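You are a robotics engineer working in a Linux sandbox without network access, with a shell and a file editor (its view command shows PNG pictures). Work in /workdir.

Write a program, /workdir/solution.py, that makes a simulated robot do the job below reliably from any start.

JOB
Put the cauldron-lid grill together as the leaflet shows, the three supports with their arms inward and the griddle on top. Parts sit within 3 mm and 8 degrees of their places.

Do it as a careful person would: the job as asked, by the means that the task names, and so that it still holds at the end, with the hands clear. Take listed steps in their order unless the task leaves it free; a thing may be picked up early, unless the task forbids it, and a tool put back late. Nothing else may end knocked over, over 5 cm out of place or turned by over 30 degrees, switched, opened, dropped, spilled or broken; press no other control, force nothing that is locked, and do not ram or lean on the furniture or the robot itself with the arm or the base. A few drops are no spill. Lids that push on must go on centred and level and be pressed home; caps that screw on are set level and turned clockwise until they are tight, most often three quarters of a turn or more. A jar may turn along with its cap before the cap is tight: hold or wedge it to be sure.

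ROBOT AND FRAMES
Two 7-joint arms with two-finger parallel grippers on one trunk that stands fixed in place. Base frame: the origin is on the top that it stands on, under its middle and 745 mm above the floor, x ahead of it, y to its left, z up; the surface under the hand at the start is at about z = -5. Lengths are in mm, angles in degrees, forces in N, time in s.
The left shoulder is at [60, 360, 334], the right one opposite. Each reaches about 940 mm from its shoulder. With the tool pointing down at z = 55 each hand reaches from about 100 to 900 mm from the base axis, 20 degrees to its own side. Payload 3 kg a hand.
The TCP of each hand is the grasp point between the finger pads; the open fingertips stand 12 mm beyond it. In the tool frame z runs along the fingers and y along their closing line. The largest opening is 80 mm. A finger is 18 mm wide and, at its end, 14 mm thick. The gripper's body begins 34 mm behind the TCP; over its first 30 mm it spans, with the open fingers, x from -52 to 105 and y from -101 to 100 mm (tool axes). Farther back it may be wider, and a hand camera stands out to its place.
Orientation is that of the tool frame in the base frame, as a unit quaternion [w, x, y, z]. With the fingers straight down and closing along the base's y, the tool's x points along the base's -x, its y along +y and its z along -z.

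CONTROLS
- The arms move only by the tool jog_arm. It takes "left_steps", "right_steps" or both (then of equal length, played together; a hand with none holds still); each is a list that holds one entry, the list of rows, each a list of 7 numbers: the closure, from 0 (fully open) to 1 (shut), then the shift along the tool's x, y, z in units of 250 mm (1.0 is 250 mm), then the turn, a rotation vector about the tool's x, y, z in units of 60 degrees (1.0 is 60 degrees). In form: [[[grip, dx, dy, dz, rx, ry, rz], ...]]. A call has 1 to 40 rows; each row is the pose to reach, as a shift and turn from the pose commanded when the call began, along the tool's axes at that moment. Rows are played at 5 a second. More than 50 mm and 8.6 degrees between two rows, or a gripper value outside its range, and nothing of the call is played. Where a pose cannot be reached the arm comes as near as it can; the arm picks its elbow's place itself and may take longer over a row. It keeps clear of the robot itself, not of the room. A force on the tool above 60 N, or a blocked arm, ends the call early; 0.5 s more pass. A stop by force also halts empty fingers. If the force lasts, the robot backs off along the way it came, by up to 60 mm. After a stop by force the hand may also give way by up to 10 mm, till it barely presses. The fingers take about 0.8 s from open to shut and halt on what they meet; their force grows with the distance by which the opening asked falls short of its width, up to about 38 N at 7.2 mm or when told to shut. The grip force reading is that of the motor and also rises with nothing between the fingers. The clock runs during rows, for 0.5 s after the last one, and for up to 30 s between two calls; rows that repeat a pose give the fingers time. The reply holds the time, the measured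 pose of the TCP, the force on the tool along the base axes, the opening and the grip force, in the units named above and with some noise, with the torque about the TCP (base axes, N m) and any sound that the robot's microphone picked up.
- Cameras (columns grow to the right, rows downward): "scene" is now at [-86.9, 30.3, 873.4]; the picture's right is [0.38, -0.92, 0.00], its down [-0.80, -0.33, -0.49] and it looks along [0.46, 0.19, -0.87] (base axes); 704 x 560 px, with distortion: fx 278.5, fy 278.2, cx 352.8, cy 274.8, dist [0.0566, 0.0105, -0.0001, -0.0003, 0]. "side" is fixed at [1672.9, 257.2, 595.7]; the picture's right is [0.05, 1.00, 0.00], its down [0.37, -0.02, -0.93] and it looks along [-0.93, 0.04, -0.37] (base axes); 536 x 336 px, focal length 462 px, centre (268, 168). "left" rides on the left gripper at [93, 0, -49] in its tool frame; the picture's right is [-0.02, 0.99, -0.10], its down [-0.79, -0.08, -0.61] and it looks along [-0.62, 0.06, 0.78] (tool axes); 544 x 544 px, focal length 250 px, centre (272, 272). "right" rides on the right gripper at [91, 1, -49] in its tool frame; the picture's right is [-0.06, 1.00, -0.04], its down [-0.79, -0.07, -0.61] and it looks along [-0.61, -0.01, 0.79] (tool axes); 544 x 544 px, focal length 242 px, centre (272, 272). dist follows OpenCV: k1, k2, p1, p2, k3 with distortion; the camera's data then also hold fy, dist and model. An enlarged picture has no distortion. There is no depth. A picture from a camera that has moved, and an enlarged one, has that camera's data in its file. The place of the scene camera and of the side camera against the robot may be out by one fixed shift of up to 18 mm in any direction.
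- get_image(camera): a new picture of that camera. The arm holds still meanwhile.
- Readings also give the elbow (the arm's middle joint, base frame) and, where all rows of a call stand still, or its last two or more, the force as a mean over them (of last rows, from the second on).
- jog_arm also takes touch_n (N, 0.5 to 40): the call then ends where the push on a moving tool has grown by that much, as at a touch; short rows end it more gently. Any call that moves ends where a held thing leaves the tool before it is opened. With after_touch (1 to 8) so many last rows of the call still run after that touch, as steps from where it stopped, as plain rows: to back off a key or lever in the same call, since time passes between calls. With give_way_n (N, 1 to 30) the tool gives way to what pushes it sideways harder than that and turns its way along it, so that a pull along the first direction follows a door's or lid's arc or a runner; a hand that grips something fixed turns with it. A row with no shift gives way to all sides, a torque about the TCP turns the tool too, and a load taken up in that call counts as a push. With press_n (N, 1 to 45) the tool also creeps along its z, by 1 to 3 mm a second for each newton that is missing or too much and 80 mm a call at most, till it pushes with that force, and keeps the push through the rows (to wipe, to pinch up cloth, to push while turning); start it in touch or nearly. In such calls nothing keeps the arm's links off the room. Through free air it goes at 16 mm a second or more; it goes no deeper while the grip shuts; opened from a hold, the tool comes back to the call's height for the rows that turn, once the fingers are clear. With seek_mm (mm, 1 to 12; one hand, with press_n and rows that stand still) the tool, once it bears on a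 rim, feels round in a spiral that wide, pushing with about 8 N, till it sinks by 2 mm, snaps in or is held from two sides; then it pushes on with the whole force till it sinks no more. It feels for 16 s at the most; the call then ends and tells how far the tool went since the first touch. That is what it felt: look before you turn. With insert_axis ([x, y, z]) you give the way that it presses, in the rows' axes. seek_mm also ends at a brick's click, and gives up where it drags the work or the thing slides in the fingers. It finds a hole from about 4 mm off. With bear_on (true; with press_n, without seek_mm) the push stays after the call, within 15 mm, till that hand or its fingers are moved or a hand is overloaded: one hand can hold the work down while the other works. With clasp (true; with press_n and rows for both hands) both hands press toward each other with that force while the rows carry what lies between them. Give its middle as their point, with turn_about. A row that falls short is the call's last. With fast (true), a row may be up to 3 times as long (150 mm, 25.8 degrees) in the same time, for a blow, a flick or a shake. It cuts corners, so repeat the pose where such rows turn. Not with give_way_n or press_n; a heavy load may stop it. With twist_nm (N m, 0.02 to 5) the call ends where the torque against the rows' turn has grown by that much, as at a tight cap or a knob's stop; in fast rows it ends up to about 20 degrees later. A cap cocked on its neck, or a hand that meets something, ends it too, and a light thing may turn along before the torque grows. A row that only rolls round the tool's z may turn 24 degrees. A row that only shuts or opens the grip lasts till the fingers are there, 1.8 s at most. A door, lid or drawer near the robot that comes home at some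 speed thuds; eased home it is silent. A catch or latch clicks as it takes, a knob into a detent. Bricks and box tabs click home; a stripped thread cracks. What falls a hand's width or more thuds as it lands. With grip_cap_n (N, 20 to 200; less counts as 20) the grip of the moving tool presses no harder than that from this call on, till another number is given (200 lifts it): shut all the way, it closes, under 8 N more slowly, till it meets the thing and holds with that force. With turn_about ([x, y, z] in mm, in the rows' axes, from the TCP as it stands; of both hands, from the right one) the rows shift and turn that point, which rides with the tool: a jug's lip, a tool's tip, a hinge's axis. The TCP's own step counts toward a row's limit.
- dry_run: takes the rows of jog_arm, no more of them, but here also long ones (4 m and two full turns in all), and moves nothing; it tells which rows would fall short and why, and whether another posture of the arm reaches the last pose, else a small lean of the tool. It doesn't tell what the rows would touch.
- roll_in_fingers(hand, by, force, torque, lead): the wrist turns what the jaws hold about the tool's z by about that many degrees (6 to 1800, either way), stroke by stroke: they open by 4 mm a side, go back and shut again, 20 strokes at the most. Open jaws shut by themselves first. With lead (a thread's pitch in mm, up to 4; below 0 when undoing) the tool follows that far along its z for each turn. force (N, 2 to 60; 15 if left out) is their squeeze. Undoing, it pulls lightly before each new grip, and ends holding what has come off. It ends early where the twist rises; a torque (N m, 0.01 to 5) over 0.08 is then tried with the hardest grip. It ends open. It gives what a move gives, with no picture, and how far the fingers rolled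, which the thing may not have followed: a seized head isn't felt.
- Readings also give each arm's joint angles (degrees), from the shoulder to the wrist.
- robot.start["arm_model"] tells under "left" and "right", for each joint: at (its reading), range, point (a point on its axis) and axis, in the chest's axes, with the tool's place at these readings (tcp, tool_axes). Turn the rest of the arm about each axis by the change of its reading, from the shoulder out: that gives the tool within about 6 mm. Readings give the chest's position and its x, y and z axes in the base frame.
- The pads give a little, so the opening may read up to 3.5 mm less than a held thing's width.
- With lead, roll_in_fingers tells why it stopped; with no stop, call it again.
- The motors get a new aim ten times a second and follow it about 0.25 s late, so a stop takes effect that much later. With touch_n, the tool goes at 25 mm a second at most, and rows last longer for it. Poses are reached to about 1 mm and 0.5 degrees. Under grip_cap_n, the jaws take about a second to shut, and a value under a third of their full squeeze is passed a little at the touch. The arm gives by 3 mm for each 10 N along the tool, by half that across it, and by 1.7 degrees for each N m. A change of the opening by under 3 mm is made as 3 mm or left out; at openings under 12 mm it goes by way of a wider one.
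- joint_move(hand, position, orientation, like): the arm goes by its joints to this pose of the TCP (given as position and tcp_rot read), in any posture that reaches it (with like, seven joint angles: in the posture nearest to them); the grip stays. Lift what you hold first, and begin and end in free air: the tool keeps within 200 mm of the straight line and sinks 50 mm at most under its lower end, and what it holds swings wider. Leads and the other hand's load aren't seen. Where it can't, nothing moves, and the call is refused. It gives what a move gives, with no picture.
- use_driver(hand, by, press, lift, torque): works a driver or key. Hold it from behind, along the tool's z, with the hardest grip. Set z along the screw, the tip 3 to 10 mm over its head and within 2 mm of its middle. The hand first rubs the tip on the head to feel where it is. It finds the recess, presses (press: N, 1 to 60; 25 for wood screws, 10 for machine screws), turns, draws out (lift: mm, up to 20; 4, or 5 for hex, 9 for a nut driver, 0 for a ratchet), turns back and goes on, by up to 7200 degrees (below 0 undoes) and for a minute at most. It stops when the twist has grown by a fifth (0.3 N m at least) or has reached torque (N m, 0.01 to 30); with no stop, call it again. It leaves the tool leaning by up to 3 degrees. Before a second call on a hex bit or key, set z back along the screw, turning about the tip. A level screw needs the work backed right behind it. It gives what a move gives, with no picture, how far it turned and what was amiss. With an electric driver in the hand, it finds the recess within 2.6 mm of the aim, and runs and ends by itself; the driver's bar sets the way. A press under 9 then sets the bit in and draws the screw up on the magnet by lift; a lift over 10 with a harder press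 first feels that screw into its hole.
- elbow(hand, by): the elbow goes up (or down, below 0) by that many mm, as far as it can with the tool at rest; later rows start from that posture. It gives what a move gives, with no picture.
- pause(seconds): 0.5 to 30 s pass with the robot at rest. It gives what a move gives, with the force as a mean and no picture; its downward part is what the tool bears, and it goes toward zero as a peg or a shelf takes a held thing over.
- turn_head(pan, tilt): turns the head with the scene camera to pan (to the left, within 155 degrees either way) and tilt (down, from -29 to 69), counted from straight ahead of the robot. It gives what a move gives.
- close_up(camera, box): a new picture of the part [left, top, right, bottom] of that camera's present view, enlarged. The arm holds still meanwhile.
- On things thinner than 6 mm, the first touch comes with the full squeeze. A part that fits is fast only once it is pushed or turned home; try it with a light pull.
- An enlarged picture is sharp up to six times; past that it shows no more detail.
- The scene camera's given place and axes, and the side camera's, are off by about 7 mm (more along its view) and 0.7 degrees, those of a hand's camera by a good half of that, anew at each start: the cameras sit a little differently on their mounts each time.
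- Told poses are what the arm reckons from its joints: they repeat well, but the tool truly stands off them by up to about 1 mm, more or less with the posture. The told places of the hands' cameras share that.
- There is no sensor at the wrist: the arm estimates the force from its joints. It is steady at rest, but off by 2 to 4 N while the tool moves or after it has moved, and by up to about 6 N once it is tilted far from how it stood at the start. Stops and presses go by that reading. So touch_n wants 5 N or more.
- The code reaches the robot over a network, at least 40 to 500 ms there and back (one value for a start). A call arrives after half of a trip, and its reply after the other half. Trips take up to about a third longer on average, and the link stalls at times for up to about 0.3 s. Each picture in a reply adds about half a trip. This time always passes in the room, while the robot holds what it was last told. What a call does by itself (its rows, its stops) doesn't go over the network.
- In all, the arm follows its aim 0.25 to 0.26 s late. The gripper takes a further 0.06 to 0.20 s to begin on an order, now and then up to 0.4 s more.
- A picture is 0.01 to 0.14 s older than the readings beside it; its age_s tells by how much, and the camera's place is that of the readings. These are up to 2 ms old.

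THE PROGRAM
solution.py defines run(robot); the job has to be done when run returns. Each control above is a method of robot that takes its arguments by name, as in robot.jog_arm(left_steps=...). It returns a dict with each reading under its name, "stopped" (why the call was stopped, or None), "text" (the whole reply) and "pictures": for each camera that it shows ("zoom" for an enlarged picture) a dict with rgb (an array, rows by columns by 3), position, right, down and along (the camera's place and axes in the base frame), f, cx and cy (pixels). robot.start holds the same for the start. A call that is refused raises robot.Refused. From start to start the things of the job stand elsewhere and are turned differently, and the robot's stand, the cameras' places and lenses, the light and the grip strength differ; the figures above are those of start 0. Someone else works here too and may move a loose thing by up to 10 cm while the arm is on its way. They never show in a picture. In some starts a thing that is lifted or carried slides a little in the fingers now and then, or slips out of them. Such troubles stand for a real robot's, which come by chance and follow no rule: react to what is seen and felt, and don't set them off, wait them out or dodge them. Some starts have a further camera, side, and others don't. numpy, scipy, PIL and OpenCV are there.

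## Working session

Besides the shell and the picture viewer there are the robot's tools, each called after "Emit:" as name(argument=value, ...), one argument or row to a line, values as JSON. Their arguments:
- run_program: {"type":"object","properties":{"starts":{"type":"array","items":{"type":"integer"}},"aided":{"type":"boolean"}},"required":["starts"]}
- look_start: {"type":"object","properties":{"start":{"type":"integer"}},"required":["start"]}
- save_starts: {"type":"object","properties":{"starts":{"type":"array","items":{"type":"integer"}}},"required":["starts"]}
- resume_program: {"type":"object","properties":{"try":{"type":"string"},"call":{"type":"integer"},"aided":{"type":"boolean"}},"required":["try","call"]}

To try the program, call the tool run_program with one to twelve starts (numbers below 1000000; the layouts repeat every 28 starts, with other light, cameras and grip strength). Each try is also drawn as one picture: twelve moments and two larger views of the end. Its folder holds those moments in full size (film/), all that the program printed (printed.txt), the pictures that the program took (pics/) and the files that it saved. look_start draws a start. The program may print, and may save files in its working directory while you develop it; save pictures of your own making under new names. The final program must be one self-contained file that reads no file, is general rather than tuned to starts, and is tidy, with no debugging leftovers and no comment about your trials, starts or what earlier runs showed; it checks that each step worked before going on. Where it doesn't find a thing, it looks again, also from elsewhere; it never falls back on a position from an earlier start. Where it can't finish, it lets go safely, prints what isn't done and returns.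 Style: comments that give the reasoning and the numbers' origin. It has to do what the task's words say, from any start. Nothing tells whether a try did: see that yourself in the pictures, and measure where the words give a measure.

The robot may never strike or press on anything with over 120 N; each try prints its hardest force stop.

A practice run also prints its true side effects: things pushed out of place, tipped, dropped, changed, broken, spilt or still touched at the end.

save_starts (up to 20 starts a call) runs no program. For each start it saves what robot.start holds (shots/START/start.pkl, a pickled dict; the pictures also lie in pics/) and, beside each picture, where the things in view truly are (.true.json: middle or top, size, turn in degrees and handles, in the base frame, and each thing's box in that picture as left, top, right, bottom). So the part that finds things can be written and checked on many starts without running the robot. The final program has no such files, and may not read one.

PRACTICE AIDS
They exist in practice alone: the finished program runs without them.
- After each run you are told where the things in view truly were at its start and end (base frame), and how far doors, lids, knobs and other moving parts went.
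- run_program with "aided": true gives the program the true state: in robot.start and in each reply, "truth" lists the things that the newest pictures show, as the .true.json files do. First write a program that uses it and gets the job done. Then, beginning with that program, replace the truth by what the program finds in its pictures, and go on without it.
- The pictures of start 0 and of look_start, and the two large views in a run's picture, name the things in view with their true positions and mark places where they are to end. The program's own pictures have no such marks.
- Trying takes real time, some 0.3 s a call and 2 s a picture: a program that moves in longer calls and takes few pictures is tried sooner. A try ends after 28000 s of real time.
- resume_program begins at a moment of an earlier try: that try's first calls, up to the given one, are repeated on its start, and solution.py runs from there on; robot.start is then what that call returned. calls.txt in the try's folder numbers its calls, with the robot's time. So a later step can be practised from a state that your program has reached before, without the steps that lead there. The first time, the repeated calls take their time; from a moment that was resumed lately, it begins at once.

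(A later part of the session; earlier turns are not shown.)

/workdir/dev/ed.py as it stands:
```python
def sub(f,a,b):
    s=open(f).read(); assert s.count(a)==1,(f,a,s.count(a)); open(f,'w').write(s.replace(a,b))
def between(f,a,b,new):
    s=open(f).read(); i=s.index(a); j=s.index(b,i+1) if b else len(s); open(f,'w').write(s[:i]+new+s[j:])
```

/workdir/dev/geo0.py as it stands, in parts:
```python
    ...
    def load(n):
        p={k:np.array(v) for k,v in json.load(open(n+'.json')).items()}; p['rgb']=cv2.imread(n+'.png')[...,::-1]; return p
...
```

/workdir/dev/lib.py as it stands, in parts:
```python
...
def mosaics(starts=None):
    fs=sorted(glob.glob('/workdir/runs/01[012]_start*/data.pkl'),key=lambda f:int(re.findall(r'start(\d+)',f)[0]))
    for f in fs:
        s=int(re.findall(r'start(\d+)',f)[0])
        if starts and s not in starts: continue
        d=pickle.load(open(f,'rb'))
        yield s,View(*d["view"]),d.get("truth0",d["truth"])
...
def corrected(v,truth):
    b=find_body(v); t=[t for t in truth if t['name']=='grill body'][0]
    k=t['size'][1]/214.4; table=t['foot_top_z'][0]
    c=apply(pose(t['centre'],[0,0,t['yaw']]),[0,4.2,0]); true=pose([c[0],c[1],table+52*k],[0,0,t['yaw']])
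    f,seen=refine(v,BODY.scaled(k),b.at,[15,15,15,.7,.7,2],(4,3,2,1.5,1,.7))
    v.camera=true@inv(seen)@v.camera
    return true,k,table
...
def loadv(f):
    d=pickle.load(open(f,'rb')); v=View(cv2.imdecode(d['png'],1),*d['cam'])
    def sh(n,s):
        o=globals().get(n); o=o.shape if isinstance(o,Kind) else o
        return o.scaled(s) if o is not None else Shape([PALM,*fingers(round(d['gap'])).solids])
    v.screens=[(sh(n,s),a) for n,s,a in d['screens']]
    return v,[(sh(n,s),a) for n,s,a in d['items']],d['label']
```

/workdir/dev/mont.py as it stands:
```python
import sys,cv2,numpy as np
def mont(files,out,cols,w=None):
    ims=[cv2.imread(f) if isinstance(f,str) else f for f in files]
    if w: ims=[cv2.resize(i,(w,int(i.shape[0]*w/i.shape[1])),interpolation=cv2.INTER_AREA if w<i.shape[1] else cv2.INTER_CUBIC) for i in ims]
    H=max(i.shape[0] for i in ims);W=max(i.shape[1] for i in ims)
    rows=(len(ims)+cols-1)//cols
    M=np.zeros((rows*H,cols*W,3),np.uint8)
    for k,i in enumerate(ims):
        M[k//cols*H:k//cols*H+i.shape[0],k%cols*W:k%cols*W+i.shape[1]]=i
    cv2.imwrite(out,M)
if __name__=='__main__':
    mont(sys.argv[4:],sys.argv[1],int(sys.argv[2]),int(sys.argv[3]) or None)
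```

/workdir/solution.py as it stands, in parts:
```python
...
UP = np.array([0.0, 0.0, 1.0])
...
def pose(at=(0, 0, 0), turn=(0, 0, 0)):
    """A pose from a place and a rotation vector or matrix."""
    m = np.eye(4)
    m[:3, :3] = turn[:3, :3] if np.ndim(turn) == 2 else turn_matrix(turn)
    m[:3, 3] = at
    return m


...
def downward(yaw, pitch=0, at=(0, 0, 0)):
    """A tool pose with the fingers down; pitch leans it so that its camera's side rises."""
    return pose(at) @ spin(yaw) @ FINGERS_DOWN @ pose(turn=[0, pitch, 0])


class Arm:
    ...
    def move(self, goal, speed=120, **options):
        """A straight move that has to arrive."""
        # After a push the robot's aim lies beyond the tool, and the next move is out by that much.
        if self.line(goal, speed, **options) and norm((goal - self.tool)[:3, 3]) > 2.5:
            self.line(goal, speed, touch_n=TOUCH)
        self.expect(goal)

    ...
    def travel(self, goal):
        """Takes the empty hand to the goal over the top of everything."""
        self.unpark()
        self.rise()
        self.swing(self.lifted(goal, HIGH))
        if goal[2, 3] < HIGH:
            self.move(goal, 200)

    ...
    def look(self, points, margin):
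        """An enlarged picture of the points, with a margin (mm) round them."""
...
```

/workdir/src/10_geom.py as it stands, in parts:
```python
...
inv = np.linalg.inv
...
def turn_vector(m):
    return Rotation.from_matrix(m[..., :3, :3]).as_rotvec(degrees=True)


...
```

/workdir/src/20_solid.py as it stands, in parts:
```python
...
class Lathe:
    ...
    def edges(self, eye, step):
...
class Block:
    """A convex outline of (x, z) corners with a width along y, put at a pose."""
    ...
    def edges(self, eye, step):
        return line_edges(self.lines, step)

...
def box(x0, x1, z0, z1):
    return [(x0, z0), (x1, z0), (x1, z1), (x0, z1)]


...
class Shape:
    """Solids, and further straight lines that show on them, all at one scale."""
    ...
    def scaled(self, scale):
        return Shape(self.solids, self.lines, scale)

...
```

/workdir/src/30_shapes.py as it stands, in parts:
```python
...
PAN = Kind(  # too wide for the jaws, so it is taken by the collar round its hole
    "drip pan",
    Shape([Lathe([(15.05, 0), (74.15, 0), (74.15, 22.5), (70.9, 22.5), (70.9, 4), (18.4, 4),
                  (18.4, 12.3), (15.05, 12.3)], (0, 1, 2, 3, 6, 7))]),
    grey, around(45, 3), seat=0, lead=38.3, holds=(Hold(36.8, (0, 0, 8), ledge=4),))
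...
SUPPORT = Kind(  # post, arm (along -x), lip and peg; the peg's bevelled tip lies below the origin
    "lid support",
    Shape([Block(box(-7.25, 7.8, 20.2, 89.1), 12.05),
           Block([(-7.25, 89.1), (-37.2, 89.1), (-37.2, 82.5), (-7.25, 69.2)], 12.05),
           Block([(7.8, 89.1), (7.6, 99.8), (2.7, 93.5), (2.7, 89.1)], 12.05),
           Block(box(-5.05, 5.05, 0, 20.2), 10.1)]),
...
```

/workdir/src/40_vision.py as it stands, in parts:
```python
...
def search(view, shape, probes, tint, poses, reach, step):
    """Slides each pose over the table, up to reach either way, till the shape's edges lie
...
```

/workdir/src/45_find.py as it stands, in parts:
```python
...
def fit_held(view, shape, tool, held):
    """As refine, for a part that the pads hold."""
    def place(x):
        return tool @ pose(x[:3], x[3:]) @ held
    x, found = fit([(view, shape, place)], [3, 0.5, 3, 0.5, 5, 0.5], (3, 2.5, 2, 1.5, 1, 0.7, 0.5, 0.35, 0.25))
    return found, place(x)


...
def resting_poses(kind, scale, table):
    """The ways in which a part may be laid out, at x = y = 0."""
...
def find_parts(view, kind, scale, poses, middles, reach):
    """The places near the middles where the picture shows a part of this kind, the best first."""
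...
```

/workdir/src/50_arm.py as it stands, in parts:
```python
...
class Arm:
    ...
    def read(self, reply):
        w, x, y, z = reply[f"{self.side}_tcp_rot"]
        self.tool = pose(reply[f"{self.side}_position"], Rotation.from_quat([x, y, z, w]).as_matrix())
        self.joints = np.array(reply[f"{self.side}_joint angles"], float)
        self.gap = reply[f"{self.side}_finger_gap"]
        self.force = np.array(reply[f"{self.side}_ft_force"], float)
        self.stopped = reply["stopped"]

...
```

```bash
cd /workdir && for s in 1 11; do echo == $s; awk '/STEP lid support/{c++} c>=1' runs/017_start$s/printed.txt | grep -E "touch_n|SETB" | cut -c1-112 | head -17; done;  python3 dev/mont.py /tmp/m.png 4 400 runs/017_start1/v0{49,50,51,52}.jpg runs/017_start11/v0{49,50,51,52}.jpg
```

```text
== 1
[ 796]     r n9 ->[180.2 137.2  80.7] err [ 0.8 -0.2  0.1] rot 0.2 gap 30.0 F [ 2. -2.  0.] {'touch_n': 7}  
[ 825]     r n4 ->[416.  235.9 128.9] err [-0.2 -0.4 -0.3] rot 0.4 gap 11.6 F [-0. -5. -1.] {'touch_n': 7}  
[ 829]     r n5 ->[416.  235.9 117. ] err [ 0.4 -0.2  2.8] rot 0.3 gap 11.6 F [-2. -5.  4.] {'touch_n': 7}  
[ 831]     r n2 ->[416.  235.9 117. ] err [ 0.6 -0.1  2.8] rot 0.4 gap 11.6 F [-1. -7.  8.] {'touch_n': 7}  
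[ 835]     r n1 ->[416.  235.9 152.9] err [ 0.1 -0.6  0.8] rot 0.6 gap 11.6 F [ 0.  0. -2.] {'touch_n': 7}  
[ 844]     r n4 ->[415.9 235.6 128.9] err [ 0.3 -0.5  0.7] rot 0.2 gap 11.6 F [ 2. -6.  1.] {'touch_n': 7}  
[ 849]     r n6 ->[415.9 235.6 117. ] err [-0.  -0.   2.8] rot 0.2 gap 11.6 F [ 0. -3.  0.] {'touch_n': 7} stopp
[ 852]     r n2 ->[415.9 235.6 117. ] err [0.5 0.1 2.8] rot 0.2 gap 11.6 F [ 0. -2.  0.] {'touch_n': 7} stopped 
[ 864]     r n5 ->[416.1 235.2 128.9] err [-0.1  0.6 -0.5] rot 0.2 gap 11.6 F [ 1. -0. -1.] {'touch_n': 7}  
[ 866]     r n5 ->[416.1 235.2 117. ] err [ 0.1 -0.1  2.9] rot 0.2 gap 11.6 F [ 1. -0.  3.] {'touch_n': 7}  
[ 870]     r n2 ->[416.1 235.2 117. ] err [0.2 0.1 2.9] rot 0.2 gap 11.6 F [ 0. -0.  1.] {'touch_n': 7} stopped 
[ 881]     r n5 ->[415.7 236.6 128.9] err [-0.  -1.1 -1.2] rot 0.2 gap 11.6 F [ 0. -2. -1.] {'touch_n': 7}  
[ 887]     r n5 ->[415.7 236.6 117. ] err [ 0.8 -0.9  2.8] rot 0.2 gap 11.6 F [-0. -3.  0.] {'touch_n': 7} stopp
[ 890]     r n2 ->[415.7 236.6 117. ] err [ 0.6 -0.2  2.9] rot 0.5 gap 11.6 F [-1. -8.  4.] {'touch_n': 7}  
[ 893]     r n1 ->[415.9 236.  152.9] err [0.  0.2 0.4] rot 0.4 gap 11.6 F [ 0. -4. -1.] {'touch_n': 7}  
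[ 902]     r n4 ->[415.8 235.7 129. ] err [-0.3 -0.5  0.5] rot 0.4 gap 11.6 F [ 1. -3. -0.] {'touch_n': 7}  
[ 907]     r n6 ->[415.8 235.7 117. ] err [-0.2 -0.5  2.9] rot 0.3 gap 11.6 F [ 0. -2.  0.] {'touch_n': 7} stopp
== 11
[ 802]     l n9 ->[371.2  72.9  73.9] err [ 0.5 -0.1  0.3] rot 0.2 gap 29.4 F [-0.  1.  1.] {'touch_n': 7}  
[ 829]     l n4 ->[493.  -53.8 119.5] err [ 0.2  1.  -0.7] rot 0.5 gap 11.5 F [-0.  6.  2.] {'touch_n': 7}  
[ 833]     l n5 ->[493.  -53.8 108.1] err [0.4 1.2 3.9] rot 0.3 gap 11.5 F [-0.  4.  2.] {'touch_n': 7} stopped 
[ 835]     l n2 ->[493.  -53.8 108.1] err [0.2 1.3 4. ] rot 0.3 gap 11.5 F [0. 4. 0.] {'touch_n': 7} stopped in 
[ 846]     l n5 ->[493.  -53.7 119.7] err [-0.1 -0.1  7. ] rot 0.5 gap 11.5 F [-1.  2.  2.] {'touch_n': 7} stopp
[ 858]     l n5 ->[492.9 -53.3 119.9] err [ 0.4 -0.   6.9] rot 0.4 gap 11.5 F [-0.  0.  1.] {'touch_n': 7} stopp
[ 868]     l n5 ->[492.9 -54.2 119.7] err [ 0.1 -0.5  7. ] rot 0.3 gap 11.5 F [-1.  0.  3.] {'touch_n': 7} stopp
[ 878]     l n5 ->[493.4 -53.9 119.8] err [0.7 0.  6.9] rot 0.1 gap 11.5 F [-1.  1.  0.] {'touch_n': 7} stopped 
[ 890]     l n5 ->[492.5 -54.  119.9] err [-0.8  0.1  6.8] rot 0.2 gap 11.5 F [-1.  1.  1.] {'touch_n': 7} stopp
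[ 901]     l n5 ->[492.9 -52.6 119.7] err [ 0.4 -0.2  7.1] rot 0.4 gap 11.5 F [-1. -0.  2.] {'touch_n': 7} stopp
[ 912]     l n5 ->[492.8 -55.1 119.9] err [ 0.1 -0.5  6.9] rot 0.3 gap 11.5 F [-1. -1.  1.] {'touch_n': 7} stopp
[ 923]     l n5 ->[493.7 -53.1 119.7] err [0.  0.1 7. ] rot 0.3 gap 11.5 F [-1.  0.  1.] {'touch_n': 7} stopped 
[ 933]     l n5 ->[492.2 -54.5 119.5] err [ 1.  -0.3  7.1] rot 0.3 gap 11.5 F [-0. -0.  2.] {'touch_n': 7} stopp
[ 943]     l n5 ->[491.9 -53.1 119.7] err [-0.1 -0.5  7. ] rot 0.3 gap 11.5 F [0. 1. 1.] {'touch_n': 7} stopped 
[ 954]     l n5 ->[493.6 -54.7 119.6] err [ 0.5 -0.2  7. ] rot 0.3 gap 11.5 F [0. 1. 1.] {'touch_n': 7} stopped 
[ 964]     l n5 ->[493.  -52.1 119.7] err [ 0.3 -0.2  6.8] rot 0.4 gap 11.5 F [0. 1. 2.] {'touch_n': 7} stopped 
[ 974]     l n5 ->[492.9 -55.7 119.5] err [ 0.1 -0.4  7. ] rot 0.2 gap 11.5 F [-1.  0.  1.] {'touch_n': 7} stopp
```

View /tmp/m.png

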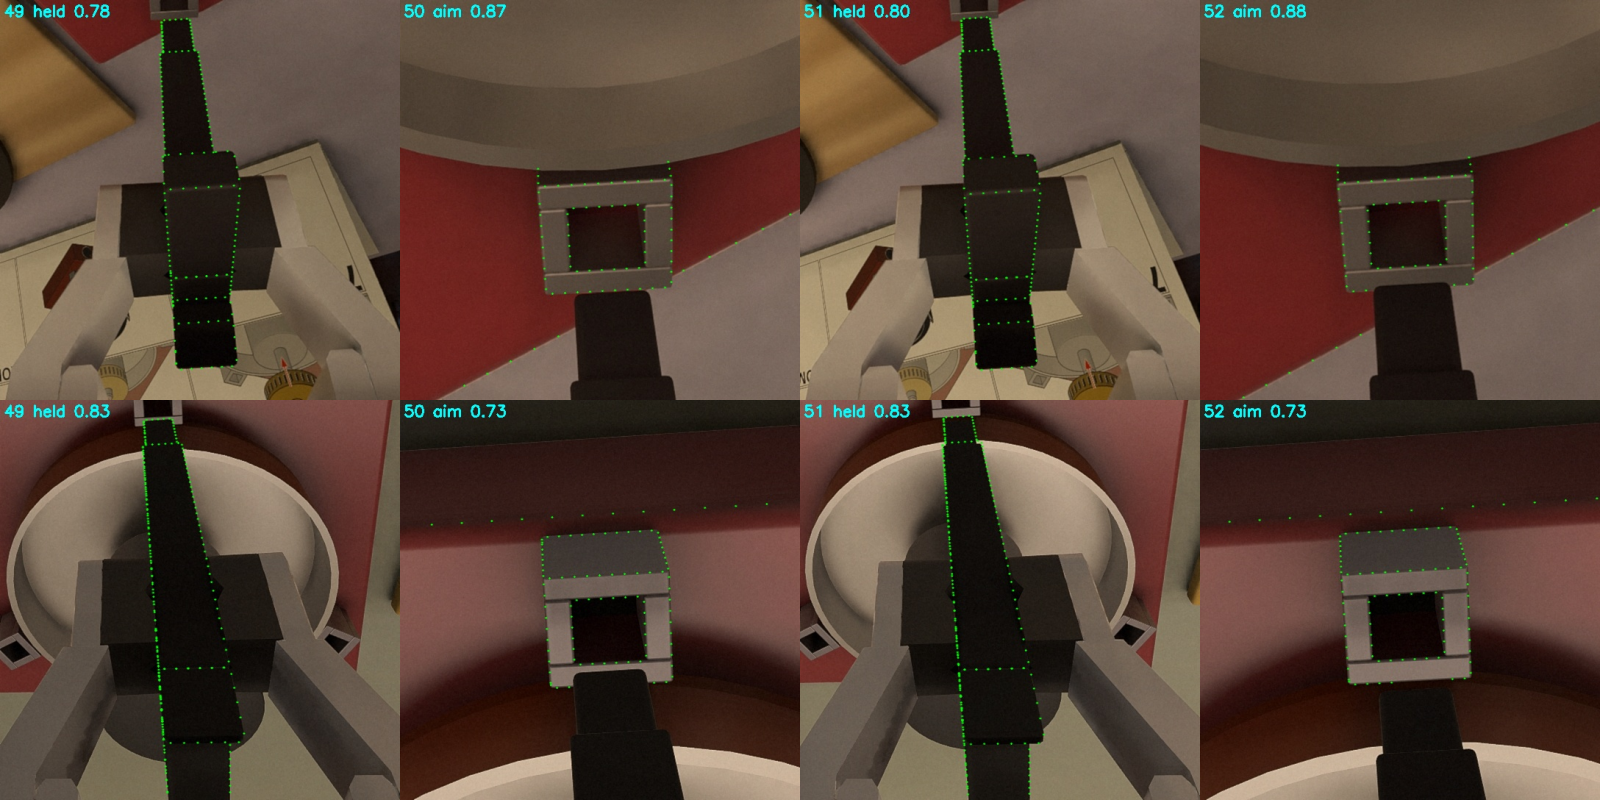

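```bash
cd /workdir && python3 - <<'E'
import json,glob,numpy as np,collections
R=collections.defaultdict(list)
for s in range(28):
    T={}
    for f in glob.glob('shots/%d/**/*.true.json'%s,recursive=True):
        d=json.load(open(f)); d=d['things'] if isinstance(d,dict) else d
        for t in d: T[t['name']]=t
    k=T['grill body']['size'][0]/206.2
    for n,t in T.items(): R[n].append([k,*np.array(t['size'])/k])
for n,v in R.items():
    v=np.array(v); print(n,v[:,1:].mean(0).round(2),v[:,1:].std(0).round(2),'slope',np.polyfit(v[:,0],v[:,1:],1)[0].round(1))
print([round(v[0],4) for v in R['grill body']])
E
for s in 1 2 3 4 5 7 8 9 10 11; do echo -n "$s: "; grep calibrated runs/017_start$s/printed.txt | awk '{printf "%s ", $NF}'; done; echo; grep calibrated runs/017_start11/printed.txt; grep -n close_up runs/017_start11/calls.txt | sed -n 56,66p | tr '\n' ';'
```

```text
grill body [206.2  214.46  89.72] [0.   0.44 0.33] slope [0.  4.6 4.4]
drip pan [148.44 144.76  22.63] [0.41 0.34 0.31] slope [1.4 1.6 0.4]
burner head [55.7  55.7  51.58] [0.3  0.3  0.28] slope [0.6 0.6 1.1]
flame ring [55.7  55.7  13.45] [0.3  0.3  0.31] slope [0.6 0.6 1. ]
burner cap [58.86 58.86 13.96] [0.29 0.29 0.29] slope [-0.5 -0.5  1.2]
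lid support [ 45.38  12.45 100.93] [0.32 0.31 0.36] slope [-1.3  1.2  2. ]
cauldron lid griddle [183.49 183.49  53.61] [0.39 0.39 0.28] slope [ 2.1  2.1 -0.4]
grill leaflet [417.68 191.44 263.87] [21.21  9.73 13.53] slope [-408.5 -187.8 -262.2]
burner parts board [250.17 286.65  10.46] [17.83 22.19  0.78] slope [-330.  -369.5   -9.7]
grill parts board [227.   278.32  27.09] [0.23 0.31 0.27] slope [ 2.2  1.2 -4.1]
[0.999, 0.9457, 1.0136, 1.0087, 1.0475, 0.8972, 0.9796, 0.9457, 0.9311, 0.9166, 0.9214, 0.9166, 1.0427, 0.9069, 0.9893, 0.9893, 1.0475, 0.936, 0.9311, 0.9796, 0.9845, 0.9554, 1.033, 0.9505, 1.0233, 0.9408, 0.9699, 1.0136]
1: 0.9430 0.9466 2: 1.0111 1.0116 3: 1.0067 1.0076 4: 1.0429 1.0417 5: 0.8931 0.8936 7: 0.9432 0.9409 8: 0.9279 0.9268 9: 0.9128 0.9132 10: 0.9185 0.9166 11: 0.9158 0.9164 
[ 126] calibrated left [-0.76 -2.08  4.09] [ 0.8  -0.59  0.41] body [ 485.81 -135.1    38.4 ] [ 0.    0.03 -5.16] 0.9158
[ 218] calibrated right [-1.25 -1.54 -4.36] [-0.04 -0.07  0.37] body [ 485.57 -135.46   38.55] [-0.01  0.08 -5.07] 0.9164
210:210 377.4 s close_up;214:214 381.6 s close_up;215:215 381.8 s close_up;218:218 384.3 s close_up;219:219 384.5 s close_up;227:227 392.8 s close_up;228:228 393.1 s close_up;234:234 398.3 s close_up;235:235 398.5 s close_up;241:241 403.8 s close_up;242:242 404.0 s close_up;
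```

```bash
cd /workdir && cat > dev/run_x.py <<'E'
def run(robot):
    import pickle
    print(list(robot.start))
    st=dict(robot.start); st['pictures']={s:robot.get_image(camera=s)['pictures'][s] for s in ('left','right')}
    robot.start=st
    L,R=[Arm(robot,s) for s in ('left','right')]
    L.opening=0
    L.mount_error=pose([-0.76,-2.08,4.09],[0.8,-0.59,0.41]); R.mount_error=pose([-1.25,-1.54,-4.36],[-0.04,-0.07,0.37])
    R.parked=True; out=[]
    p=np.array([493,-53,39.])
    def snap(a,pts,m,name):
        v=a.look(np.array(pts),m); out.append(dict(name=name,view=(v.rgb,v.camera,v.f,v.centre),tool=L.tool))
        cv2.imwrite('x%d.jpg'%len(out),v.rgb[:,:,::-1])
    R.travel(downward(-5,-25,[330,-40,110]))
    snap(L,[p+UP*30,p+UP*130],10,'own')
    snap(L,[p,p+UP*30],15,'own')
    snap(R,[p,p+UP*130],10,'side')
    snap(R,[p,p+UP*45],10,'side')
    R.move(downward(-5,-25,[400,-45,95]))
    snap(R,[p,p+UP*130],10,'side')
    snap(R,[p,p+UP*45],10,'side')
    pickle.dump(out,open('data.pkl','wb'))
E
cat src/*.py dev/run_x.py > solution.py
```

```text
(no output)
```

Emit:
resume_program(
  try="017_start11",
  call=217,
  aided=true,
)

```text
start 11: the program crashed; ended at 391 s after 5 calls; force stops 0; side effects: grill support2 is still touched; picture: runs/018_start11/film.png
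truly, at the start (base frame, mm): grill body middle [485.0, -139.0, 33.0], turned -5.0 degrees; drip pan middle [190.0, -106.0, 10.0], turned 173.0 degrees; burner head middle [660.0, -204.0, 25.0], turned 155.0 degrees; flame ring middle [678.0, -99.0, 8.0], turned 85.0 degrees; burner cap middle [722.0, 16.0, 8.0], turned 171.0 degrees; lid support middle [272.0, 106.0, 47.0], turned 65.0 degrees; lid support middle [319.0, 84.0, 47.0], turned 65.0 degrees; lid support middle [366.0, 61.0, 47.0], turned 65.0 degrees; cauldron lid griddle middle [843.0, -100.0, 26.0], turned 20.0 degrees; grill leaflet middle [802.0, 161.0, 125.0], turned -9.0 degrees; grill parts board middle [283.0, 8.0, 4.0], turned -25.0 degrees
truly, at the end (base frame, mm): grill body middle [485.0, -139.0, 33.0], turned -5.0 degrees; drip pan middle [486.0, -136.0, 49.0], turned -147.0 degrees; burner head middle [486.0, -135.0, 78.0], turned 164.0 degrees; flame ring middle [485.0, -135.0, 88.0], turned 66.0 degrees; burner cap middle [486.0, -135.0, 101.0], turned -144.0 degrees; lid support middle [272.0, 106.0, 47.0], turned 65.0 degrees; lid support middle [319.0, 84.0, 47.0], turned 65.0 degrees; lid support middle [491.0, -67.0, 116.0], turned 86.0 degrees; cauldron lid griddle middle [843.0, -100.0, 26.0], turned 20.0 degrees; grill parts board middle [283.0, 8.0, 4.0], turned -25.0 degrees; burner parts board middle [761.0, -118.0, -3.0], turned -11.0 degrees; grill leaflet middle [802.0, 161.0, 125.0], turned -9.0 degrees
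['stopped', 'text', 't', 'left_position', 'left_tcp_rot', 'left_ft_force', 'left_wrist_torque', 'left_finger_gap', 'left_finger_force', 'left_joint angles', 'left_elbow', 'right_position', 'right_tcp_rot', 'right_ft_force', 'right_wrist_torque', 'right_finger_gap', 'right_finger_force', 'right_joint angles', 'right_elbow', "left joints allow a turn about the tool's z of", 'chest position', 'chest axes', 'head pan, tilt', 'truth', 'pictures', 'arm_model']
Traceback (most recent call last):
  File "solution.py", line 847, in swing
    self.read(self.robot.joint_move(hand=self.side, position=goal[:3, 3].tolist(),
              ~~~~~~~~~~~~~~~~~~~~~^^^^^^^^^^^^^^^^^^^^^^^^^^^^^^^^^^^^^^^^^^^^^^^
Refused: it found no way there; nothing moved

During handling of the above exception, another exception occurred:

Traceback (most recent call last):
  File "solution.py", line 1363, in run
    R.travel(downward(-5,-25,[330,-40,110]))
    ~~~~~~~~^^^^^^^^^^^^^^^^^^^^^^^^^^^^^^^^
  File "solution.py", line 856, in travel
    self.swing(self.lifted(goal, HIGH))
    ~~~~~~~~~~^^^^^^^^^^^^^^^^^^^^^^^^^
  File "solution.py", line 850, in swing
    self.glide(goal)
    ~~~~~~~~~~^^^^^^
  File "solution.py", line 826, in glide
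    self.expect(goal)
    ~~~~~~~~~~~^^^^^^
  File "solution.py", line 831, in expect
    raise Setback(f"the {self.side} hand did not arrive ({self.stopped or 'it fell short'})")
<run_path>.Setback: the right hand did not arrive (it fell short)
```

```bash
cd /workdir && cat > dev/t8.py <<'E'
exec(open('/workdir/dev/lib.py').read())
def model(w=12,p=5,z0=0.3,x0=-7.1,x1=7.5,zt=87.5,tip=-36.5,top=97.7):
    return Shape([Block(box(x0,x1,20,zt),w),Block([(x0,zt),(tip,zt),(tip,zt-6.5),(x0,68)],w),Block([(x1,zt),(x1,top),(2.6,91.8),(2.6,zt)],w),Block(box(-p,p,z0,20),2*p)])
cases=[]
for d in sorted(glob.glob('/workdir/runs/01[67]_start*')):
    L=open(d+'/printed.txt').read().split('\n'); fresh=False; sup=False
    for i,l in enumerate(L):
        if 'STEP' in l: sup='support' in l; fresh=True
        m=re.search(r'fit aim \[(\d+)\]',l)
        if m and sup and fresh:
            fresh=False; n=int(m[1]); ts=[]
            for l2 in L[i+4:i+7]:
                if 'touch_n' not in l2: break
                ts.append([np.array(x.split(),float) for x in re.findall(r'(?:err|F) \[(.*?)\]',l2)])
            if ts: cases.append((d,n,ts))
M=[model(),model(z0=0.6,top=97.2)]
for d,n,ts in cases:
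    v,it,_=loadv(d+'/v%03d.pkl'%(n-1)); s,at=it[0]; tool=v.screens[0][1]; held=inv(tool)@at
    out=[]
    for m in M:
        f,a=fit_held(v,m.scaled(s.scale*1.034),tool,held); dd=inv(at)@a
        out.append('%.2f d %s t %.1f'%(f,dd[:3,3].round(1),turn_vector(dd)[1]))
    e,F=ts[min(1,len(ts)-1)]
    print(d[-11:],n,'cam %+d'%np.sign(held[0,0]),'pitch %3.0f'%np.degrees(np.arcsin(inv(held)[2,0])),'stop %.1f'%(e[2]-(0.5 if len(ts)>1 else 4)),'in' if len(ts)>1 else 'RIM','er %.1f Fr %.0f |'%(e[:2]@at[:2,0],F[:2]@at[:2,0]),*out,sep=' ')
E
python3 dev/t8.py
```

```text
/016_start0 40 cam -1 pitch  -9 stop 1.5 in er -0.2 Fr -3 | 0.77 d [ 1.6  0.  -1.7] t -0.0 0.73 d [ 1.4  0.  -1.4] t -0.3
/016_start0 46 cam -1 pitch   0 stop 1.9 in er -0.5 Fr -2 | 0.70 d [ 1.6  0.  -1.9] t -0.1 0.67 d [ 1.3  0.  -1.7] t -0.1
/016_start2 40 cam -1 pitch -10 stop 2.0 in er -0.1 Fr -2 | 0.70 d [ 1.7 -0.  -1.5] t -0.6 0.68 d [ 1.6 -0.  -1.2] t -0.9
/017_start1 50 cam -1 pitch   0 stop 2.3 in er -0.3 Fr -4 | 0.78 d [ 1.4  0.1 -1.7] t -0.1 0.73 d [ 1.2  0.1 -1.2] t -0.3
017_start10 52 cam +1 pitch  11 stop 1.8 in er -0.0 Fr 1 | 0.82 d [-1.1  0.  -2. ] t -0.1 0.79 d [-0.8  0.  -1.8] t -0.4
017_start10 60 cam +1 pitch   0 stop 2.3 RIM er -0.4 Fr 0 | 0.70 d [ 0.4 -0.  -1.4] t -0.5 0.80 d [-1.3  0.  -1.9] t -0.0
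017_start10 72 cam +1 pitch  -1 stop 2.5 RIM er -0.7 Fr -2 | 0.72 d [-0.8  0.  -1.7] t -0.2 0.71 d [-1.   0.  -1.8] t -0.1
017_start10 84 cam +1 pitch   0 stop 1.8 in er 0.4 Fr -1 | 0.70 d [ 0.7 -0.  -1.3] t -0.6 0.71 d [-0.3 -0.  -1.6] t -0.3
017_start11 50 cam +1 pitch  10 stop 3.4 in er 1.2 Fr 4 | 0.78 d [-0.8 -0.1 -2.6] t -0.9 0.80 d [-1.6 -0.1 -2.6] t -0.3
017_start11 87 cam -1 pitch  11 stop 1.9 in er 0.2 Fr -3 | 0.81 d [ 1.2  0.  -1.9] t -0.1 0.77 d [ 0.7  0.  -1.1] t -0.1
017_start11 95 cam -1 pitch   0 stop 2.4 in er -0.3 Fr -0 | 0.77 d [ 1.4  0.  -1.7] t -0.1 0.70 d [ 1.1  0.  -1.3] t -0.3
/017_start2 50 cam -1 pitch -10 stop 1.8 in er -0.1 Fr -3 | 0.71 d [ 1.6 -0.1 -1.6] t -0.2 0.67 d [ 1.7 -0.1 -1.1] t -1.0
/017_start2 58 cam -1 pitch   3 stop 2.0 in er 0.2 Fr -1 | 0.79 d [ 1.4 -0.1 -1.9] t -0.1 0.75 d [ 1.2 -0.  -1.1] t -0.3
/017_start2 72 cam -1 pitch   3 stop 2.0 in er 0.3 Fr -4 | 0.80 d [ 1.4 -0.1 -1.9] t -0.1 0.76 d [ 1.1 -0.  -1.1] t -0.3
/017_start2 82 cam -1 pitch   3 stop 1.8 in er -0.1 Fr -1 | 0.78 d [ 1.4 -0.1 -1.9] t -0.1 0.75 d [ 1.2 -0.1 -1.1] t -0.3
/017_start2 90 cam -1 pitch  12 stop 2.2 in er -0.6 Fr -1 | 0.80 d [ 1.3 -0.1 -2. ] t -0.1 0.72 d [ 1.  -0.  -1.3] t -0.2
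/017_start2 100 cam -1 pitch   0 stop 1.6 in er -0.2 Fr -2 | 0.76 d [ 1.5 -0.1 -1.8] t -0.1 0.68 d [ 1.3 -0.1 -1.5] t -0.2
/017_start3 52 cam -1 pitch   1 stop 2.0 in er 0.0 Fr -1 | 0.81 d [ 1.5 -0.  -1.8] t -0.2 0.72 d [ 1.5 -0.  -1.5] t -0.3
/017_start3 60 cam -1 pitch  11 stop 2.1 in er -0.4 Fr -1 | 0.72 d [ 1.5  0.  -2. ] t -0.1 0.70 d [ 1.6  0.  -1.3] t -0.4
/017_start3 80 cam -1 pitch   4 stop 2.1 in er -0.3 Fr -2 | 0.71 d [ 1.4 -0.  -1.8] t -0.0 0.67 d [ 1.2 -0.  -1.3] t -0.2
/017_start3 92 cam -1 pitch   0 stop 2.3 in er -0.8 Fr -2 | 0.77 d [ 1.4  0.  -1.7] t -0.2 0.70 d [ 1.2  0.  -1.2] t -0.4
/017_start4 54 cam -1 pitch  11 stop 1.7 in er 0.2 Fr -0 | 0.79 d [ 1.9  0.1 -2.1] t -0.4 0.75 d [ 2.3  0.1 -1.4] t -0.8
/017_start4 62 cam -1 pitch   3 stop 1.6 in er 0.4 Fr -1 | 0.76 d [ 2.6  0.2 -2. ] t -0.6 0.75 d [ 3.9  0.2 -1.4] t -1.5
/017_start4 70 cam -1 pitch  11 stop 1.6 in er 0.2 Fr 0 | 0.73 d [ 1.5  0.1 -1.9] t -0.4 0.66 d [ 2.1  0.1 -1.3] t -0.8
/017_start7 56 cam +1 pitch  10 stop 2.1 in er -0.1 Fr 0 | 0.78 d [-1.4  0.1 -2.3] t 0.0 0.74 d [-1.2  0.1 -2.2] t -0.1
/017_start7 66 cam +1 pitch  -0 stop 2.2 in er 0.4 Fr 1 | 0.74 d [-1.6  0.1 -2.1] t 0.0 0.69 d [-1.2  0.1 -1.9] t -0.2
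/017_start8 50 cam -1 pitch  -9 stop 2.0 in er -0.2 Fr -1 | 0.76 d [ 1.5 -0.1 -1.6] t 0.0 0.76 d [ 1.4 -0.1 -1.6] t 0.0
/017_start8 60 cam -1 pitch   1 stop 0.4 RIM er 0.0 Fr 0 | 0.81 d [ 1.3 -0.1 -1.9] t 0.1 0.81 d [ 1.2 -0.1 -2. ] t 0.2
/017_start9 52 cam +1 pitch  10 stop 1.7 RIM er -0.8 Fr -2 | 0.82 d [-1.2  0.  -2. ] t -0.0 0.77 d [-1.1  0.  -2. ] t -0.1
```

```bash
cd /workdir && for s in 1 2 3 4 5 7 8 9 10 11; do grep -m2 -E "survey" runs/017_start$s/printed.txt | cut -c1-7 | tr '\n' ' '; echo -n ';'; done; echo; cat /sys/fs/cgroup/memory.events /sys/fs/cgroup/memory.max 2>/dev/null; cat dev/t3.py; cat > dev/t9.py <<'E'
exec(open('/workdir/dev/lib.py').read())
import resource,cProfile,pstats
cv2.setNumThreads(1)
s,v,truth=next(mosaics([0]))
pr=cProfile.Profile(); pr.enable()
at,k,table=corrected(v,truth)
mid=[at[:3,3]+[x,y,0] for x,y in itertools.product(range(-480,481,240),repeat=2) if np.hypot(x,y)<600]
for kind in (PAN,SUPPORT): find_parts(v,kind,k,resting_poses(kind,k,table),mid,120)
pr.disable(); pstats.Stats(pr).sort_stats('cumtime').print_stats(14)
print(resource.getrusage(resource.RUSAGE_SELF).ru_maxrss/1e3,len(v.fields))
E
python3 dev/t9.py | cut -c1-150 | grep -v '^$'
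```

```text
[ 311]  [ 580]  ;[ 302]  [ 591]  ;[ 317]  [ 573]  ;[ 248]  [ 584]  ;[ 306]  [ 577]  ;[ 257]  [ 548]  ;[ 301]  [ 617]  ;[ 286]  [ 596]  ;[ 299]  [ 582]  ;[ 246]  [ 550]  ;
exec(open('/workdir/dev/lib.py').read())
starts=[int(a) for a in sys.argv[1:]]
for s,v,truth in mosaics(starts):
    b,k,table=corrected(v,truth); c=b[:3,3]
    print(s,end=' ')
    t0=time.time(); l=find_leaflet(v,c,table); t=[t for t in truth if t['name']=='grill leaflet'][0]
    print('leaf %.2f'%l.found,(apply(l.at,[93*l.scale,0,0])-t['centre'])[:2].round(),'%.0fs'%(time.time()-t0),end=';')
    v.screens=[(BODY.scaled(k),b),(MAST,np.eye(4)),(ARM_BASE,pose([60,360,0])),(ARM_BASE,pose([60,-360,0]))]
    mids=[c[:2]+[x,y] for x in range(-480,481,240) for y in range(-480,481,240) if np.hypot(x,y)<600]
    for kind in (GRIDDLE,PAN,SUPPORT,HEAD,RING,CAP):
        t0=time.time()
        th=find_parts(v,kind,k,resting_poses(kind,k,table),mids,120,3)
        T=[np.array(t['centre']) for t in truth if KINDS.get(t['name']) is kind]
        out=[]
        for x in th[:len(T)+1]:
            P=x.shape.points; cc=apply(x.at,(P.min(0)+P.max(0))/2)
            d=min(norm(cc-t) for t in T)
            out.append('%.2f%s'%(x.found,'(%.0f)'%d if d<22 else 'X'))
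        print('',kind.name[-4:],*out,'%.0fs'%(time.time()-t0),end=';')
    print()
         8742782 function calls in 34.391 seconds
   Ordered by: cumulative time
   List reduced from 233 to 14 due to restriction <14>
   ncalls  tottime  percall  cumtime  percall filename:lineno(function)
        6    1.363    0.227   31.436    5.239 /workdir/src/40_vision.py:120(search)
        2    0.003    0.002   19.905    9.953 /workdir/src/45_find.py:107(find_parts)
        1    0.000    0.000   14.484   14.484 <string>:21(corrected)
        1    0.002    0.002   14.428   14.428 /workdir/src/45_find.py:56(find_body)
     4768    0.611    0.000    6.980    0.001 /workdir/src/40_vision.py:77(standout)
     3751    0.073    0.000    6.056    0.002 /workdir/src/20_solid.py:109(edges)
   323248    5.266    0.000    5.266    0.000 {method 'reduce' of 'numpy.ufunc' objects}
    14280    0.024    0.000    5.159    0.000 /workdir/src/20_solid.py:111(<genexpr>)
     9536    4.683    0.000    5.063    0.001 /workdir/src/40_vision.py:13(balanced)
    12334    0.741    0.000    4.705    0.000 /workdir/src/20_solid.py:93(line_edges)
     2116    0.093    0.000    4.609    0.002 /workdir/src/40_vision.py:56(edges)
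    19750    0.031    0.000    4.578    0.000 /workdir/src/40_vision.py:8(sample)
    19750    4.426    0.000    4.426    0.000 {remap}
     8583    0.011    0.000    3.926    0.000 /workdir/src/20_solid.py:62(edges)
523.076 6
```

```bash
cd /workdir
f(){ grep -B$3 -A$4 -m$5 "$2" runs/017_start$1/printed.txt | grep -v '^the' | cut -c1-140; echo ------; }; f 4 "SETBACK.*row 9" 7 26 1;  f 7 "SETBACK.*row 10" 7 14 1; grep -E "find.* - |survey " runs/017_start5/printed.txt | cut -c1-200
```

```text
[ 763]   find burner cap 36 1.30 [ 816.6 -299.6   -3.6] tilt 14;
[ 765]  plan burner cap right cost 12.7 width 61.5 pitch 10 yaw 46 seat [ 0.   -0.   63.86] [-0. -0. 60.]
[ 765]     r n2 ->[ 815.  -301.9  160. ] err [-0.7  0.3 -0.1] rot 0.3 gap 79.5 F [ 1.  0. -0.]   
[ 766]     r n4 ->[ 815.  -301.9   70. ] err [ 0.5 -0.2  0.2] rot 0.4 gap 79.5 F [ 0. -0.  1.]   
[ 767]   find burner cap 37 1.44 [ 815.6 -300.9   -0.8] tilt 1;
[ 768]     r n3 ->[ 816.  -300.4   58.2] err [-0.3 -0.3 -0.2] rot 0.2 gap 79.5 F [ 0. -1.  0.]   
[ 770]     r n9 ->[ 816.  -300.4   13.2] err [0.6 0.5 1.8] rot 0.4 gap 79.5 F [-0. -1.  2.] {'touch_n': 7} stopped in row 9 (right hand): TO
[ 770] SETBACK the right hand did not arrive (stopped in row 9 (right hand): the force on the tool changed by as much as was asked; the comm
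[ 771]     r n1 ->[ 816.6 -299.9   15. ] err [0.  0.  0.1] rot 0.1 gap 79.5 F [-0. -1.  2.]   
[ 771] STEP burner cap
[ 772]  plan burner cap right cost 8.1 width 61.5 pitch -0 yaw 121 seat [ 0.   -0.   63.86] [-0.  0. 30.]
[ 774]     r n9 ->[ 776.7 -303.1  350. ] err [-1.5 -1.1  0.6] rot 0.3 gap 79.5 F [ 0. -0.  0.]   
[ 777]     r n5 ->[ 815.6 -300.8  162.2] err [-0.4  0.2  1.3] rot 0.2 gap 79.5 F [-0.  0.  0.]   
[ 777]    travel right [   4.   49.    1.   69.   -2.   62. -115.]
[ 778]   find burner cap 38 1.33 [ 814.8 -299.9   -2.6] tilt 13;
[ 779]  plan burner cap right cost 13.2 width 61.5 pitch 10 yaw 119 seat [ 0.   -0.   63.86] [ 0. -0. 60.]
[ 779]     r n2 ->[ 816.6 -301.9  161.1] err [-0.   0.1 -0.7] rot 0.2 gap 79.5 F [ 0. -0.  0.]   
[ 780]     r n4 ->[ 816.6 -301.9   71.1] err [ 0.6 -0.5  0.4] rot 0.1 gap 79.5 F [ 1.  0. -1.]   
[ 781]   find burner cap 39 1.07 [ 815.1 -299.9   -4.5] tilt 12;
[ 782]     r n1 ->[ 816.1 -302.    54.2] err [0.4 0.4 1.1] rot 0.4 gap 79.5 F [0. 0. 0.]   
[ 784]     r n10 ->[ 816.1 -302.     9.2] err [-0.2 -0.2  4.7] rot 0.4 gap 79.5 F [ 0. -0.  2.] {'touch_n': 7} stopped in row 10 (right hand
[ 784] SETBACK the right hand did not arrive (stopped in row 10 (right hand): the force on the tool changed by as much as was asked; the com
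[ 785]     r n1 ->[ 815.9 -302.2   13.9] err [ 0.2 -0.1  0.1] rot 0.1 gap 79.5 F [ 0. -0.  2.]   
[ 785] STEP burner cap
[ 787]  plan burner cap right cost 42.8 width 61.5 pitch 10 yaw 148 seat [-0.    0.   63.86] [ 0.  0. 60.]
[ 789]     r n9 ->[ 816.1 -302.3  350. ] err [-1.5 -0.4 -0.5] rot 0.2 gap 79.5 F [-0. -1. -0.]   
[ 791]     r n5 ->[ 815.9 -302.2  159.2] err [ 0.3 -0.4 -1.2] rot 0.2 gap 79.5 F [ 1. -0.  0.]   
[ 791]    travel right [   4.   47.   -1.   74.    7.   55. -149.]
[ 792]   find burner cap 40 1.30 [ 814.7 -299.8   -2.4] tilt 14;
[ 793]  plan burner cap right cost 30.1 width 61.5 pitch 10 yaw 166 seat [-0.    0.   63.86] [ 0.  0. 45.]
[ 794]     r n4 ->[ 816.9 -301.8  161.2] err [-0.1 -0.3  0.1] rot 0.3 gap 79.5 F [ 0. -0. -0.]   
[ 795]     r n4 ->[ 816.9 -301.8   71.2] err [ 0.2 -0.1  1.7] rot 0.5 gap 79.5 F [0. 0. 0.]   
------
[ 846]   find burner cap 40 1.39 [ 565.8 -460.5    1.1] tilt 10;
[ 847]  plan burner cap right cost 20.4 width 55.5 pitch 20 yaw -41 seat [ 0.    0.   57.68] [ 0.  0. 60.]
[ 848]     r n2 ->[ 564.8 -459.3  165.5] err [-0.6  0.4 -0. ] rot 0.4 gap 73.9 F [2. 1. 0.]   
[ 849]     r n4 ->[ 564.8 -459.3   75.5] err [ 0.9 -0.1 -0.1] rot 0.3 gap 73.9 F [-0.  1. -1.]   
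[ 850]   find burner cap 41 1.17 [ 566.6 -461.3   -0.8] tilt 17;
[ 851]     r n2 ->[ 564.1 -459.2   58.4] err [0.4 0.4 0.8] rot 0.4 gap 73.9 F [0. 1. 3.]   
[ 852]     r n10 ->[ 564.1 -459.2   13.4] err [0.7 0.  1.7] rot 0.3 gap 74.1 F [-1.  1.  1.] {'touch_n': 7} stopped in row 10 (right hand): 
[ 852] SETBACK the right hand did not arrive (stopped in row 10 (right hand): the force on the tool changed by as much as was asked; the com
[ 853]     r n1 ->[ 564.8 -459.2   15.1] err [-0.3 -0.3  0.1] rot 0.0 gap 80.0 F [-2.  1. -0.]   
[ 853] STEP burner cap
[ 857]  plan burner cap right cost 48.1 width 55.5 pitch 20 yaw -68 seat [-0.   -0.   57.68] [ 0.  0. 90.]
[ 859]     r n9 ->[ 564.5 -459.5  350. ] err [ 0.2 -0.5  0.6] rot 0.1 gap 80.0 F [-0. -1. -2.]   
[ 860]     r n5 ->[ 563.7 -459.5  163.3] err [-0.4 -0.4  0.2] rot 0.6 gap 80.0 F [ 0.  1. -1.]   
[ 860]    travel right [-10.   8.  -2. 137.  18.  31.  41.]
[ 861]   find burner cap 42 1.33 [ 566.4 -460.9    0.1] tilt 14;
[ 863]  plan burner cap right cost 33.6 width 55.5 pitch 20 yaw -99 seat [ 0.   -0.   57.68] [  0.   0. 120.]
[ 864]     r n8 ->[ 563.9 -459.1  164.4] err [0.8 0.3 0.3] rot 0.3 gap 73.9 F [-1.  2. -1.]   
[ 865]     r n4 ->[ 563.9 -459.1   74.4] err [-0.4  0.2 -0.4] rot 0.5 gap 73.9 F [-0.  0. -0.]   
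[ 866]   find burner cap 43 1.34 [ 565.5 -459.7    1.9] tilt 1;
[ 867]     r n3 ->[ 565.3 -460.9   61.4] err [0.3 0.3 0.5] rot 0.5 gap 73.9 F [-1.  1. -2.]   
[ 869]     r n10 ->[ 565.3 -460.9   16.4] err [ 0.8 -0.2  0.3] rot 0.4 gap 73.9 F [-0.  1.  2.] {'touch_n': 7}  
------
[ 306]   fit survey [11] found 0.71 [-0.14 -0.06  0.22 -0.06 -0.06 -0.02]
[ 419]   find drip pan - 0.92 [324.1 -61.9  -0.3] tilt 1; 0.42 [682.9 490.7  -3.9] tilt 7;
[ 448]   find griddle - 0.91 [686.6 475.9   0.3] tilt 2; 0.23 [568.3 603.4  -4.1] tilt 5;
[ 469]   find flame ring - 0.91 [721.3 289.1  -9.5] tilt 1; 0.51 [196.5  72.6  -1.5] tilt 21;
[ 487]   find burner cap - 1.30 [765.3 346.   -9.1] tilt 0; 0.84 [637.2 268.6 -10.1] tilt 3;
[ 526]   find lid support - 1.22 [186.  100.8   1.3] tilt 3; 1.18 [142.5  74.6   1.4] tilt 3; 1.16 [229.6 127.    1.4] tilt 3; 0.67 [376.  662.1   1.2] tilt 3;
[ 576]   find burner head - 0.88 [613.9 260.4  -0.4] tilt 1; 0.74 [739.  335.7   0.2] tilt 1;
[ 577] survey 12 [('burner cap', 1.3), ('lid support', 1.22), ('lid support', 1.18), ('lid support', 1.16), ('drip pan', 0.92), ('flame ring', 0.91), ('griddle', 0.91), ('burner head', 0.88)] leaflet 
```

```bash
cd /workdir && cat > dev/gm.py <<'E'
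exec(open('/workdir/dev/lib.py').read())
# gm.py cols width run:n ... brightened montage with overlay
cols,w=int(sys.argv[1]),int(sys.argv[2]); ims=[]
for a in sys.argv[3:]:
    r,ns=a.split(':')
    for n in ns.split(','):
        v,it,l=loadv('/workdir/runs/%s/v%03d.pkl'%(r,int(n)))
        im=(255*(v.rgb[:,:,::-1]/255.)**0.55).astype(np.uint8).copy()
        for s,at in it:
            for p in v.edges(s,at,3.0)[1]: cv2.circle(im,(int(p[0]*8),int(p[1]*8)),7,(0,255,0),-1,cv2.LINE_AA,3)
        cv2.putText(im,'%s %s %s'%(r[4:],n,l),(5,22),0,.7,(255,255,0),2)
        ims.append(cv2.resize(im,(w,w),interpolation=cv2.INTER_AREA))
while len(ims)%cols: ims.append(ims[0]*0)
cv2.imwrite('/tmp/m.png',np.vstack([np.hstack(ims[i:i+cols]) for i in range(0,len(ims),cols)]))
E
python3 dev/gm.py 4 400 017_start4:36,37,38,39 017_start7:40,41,43,44
```

```text
(no output)
```

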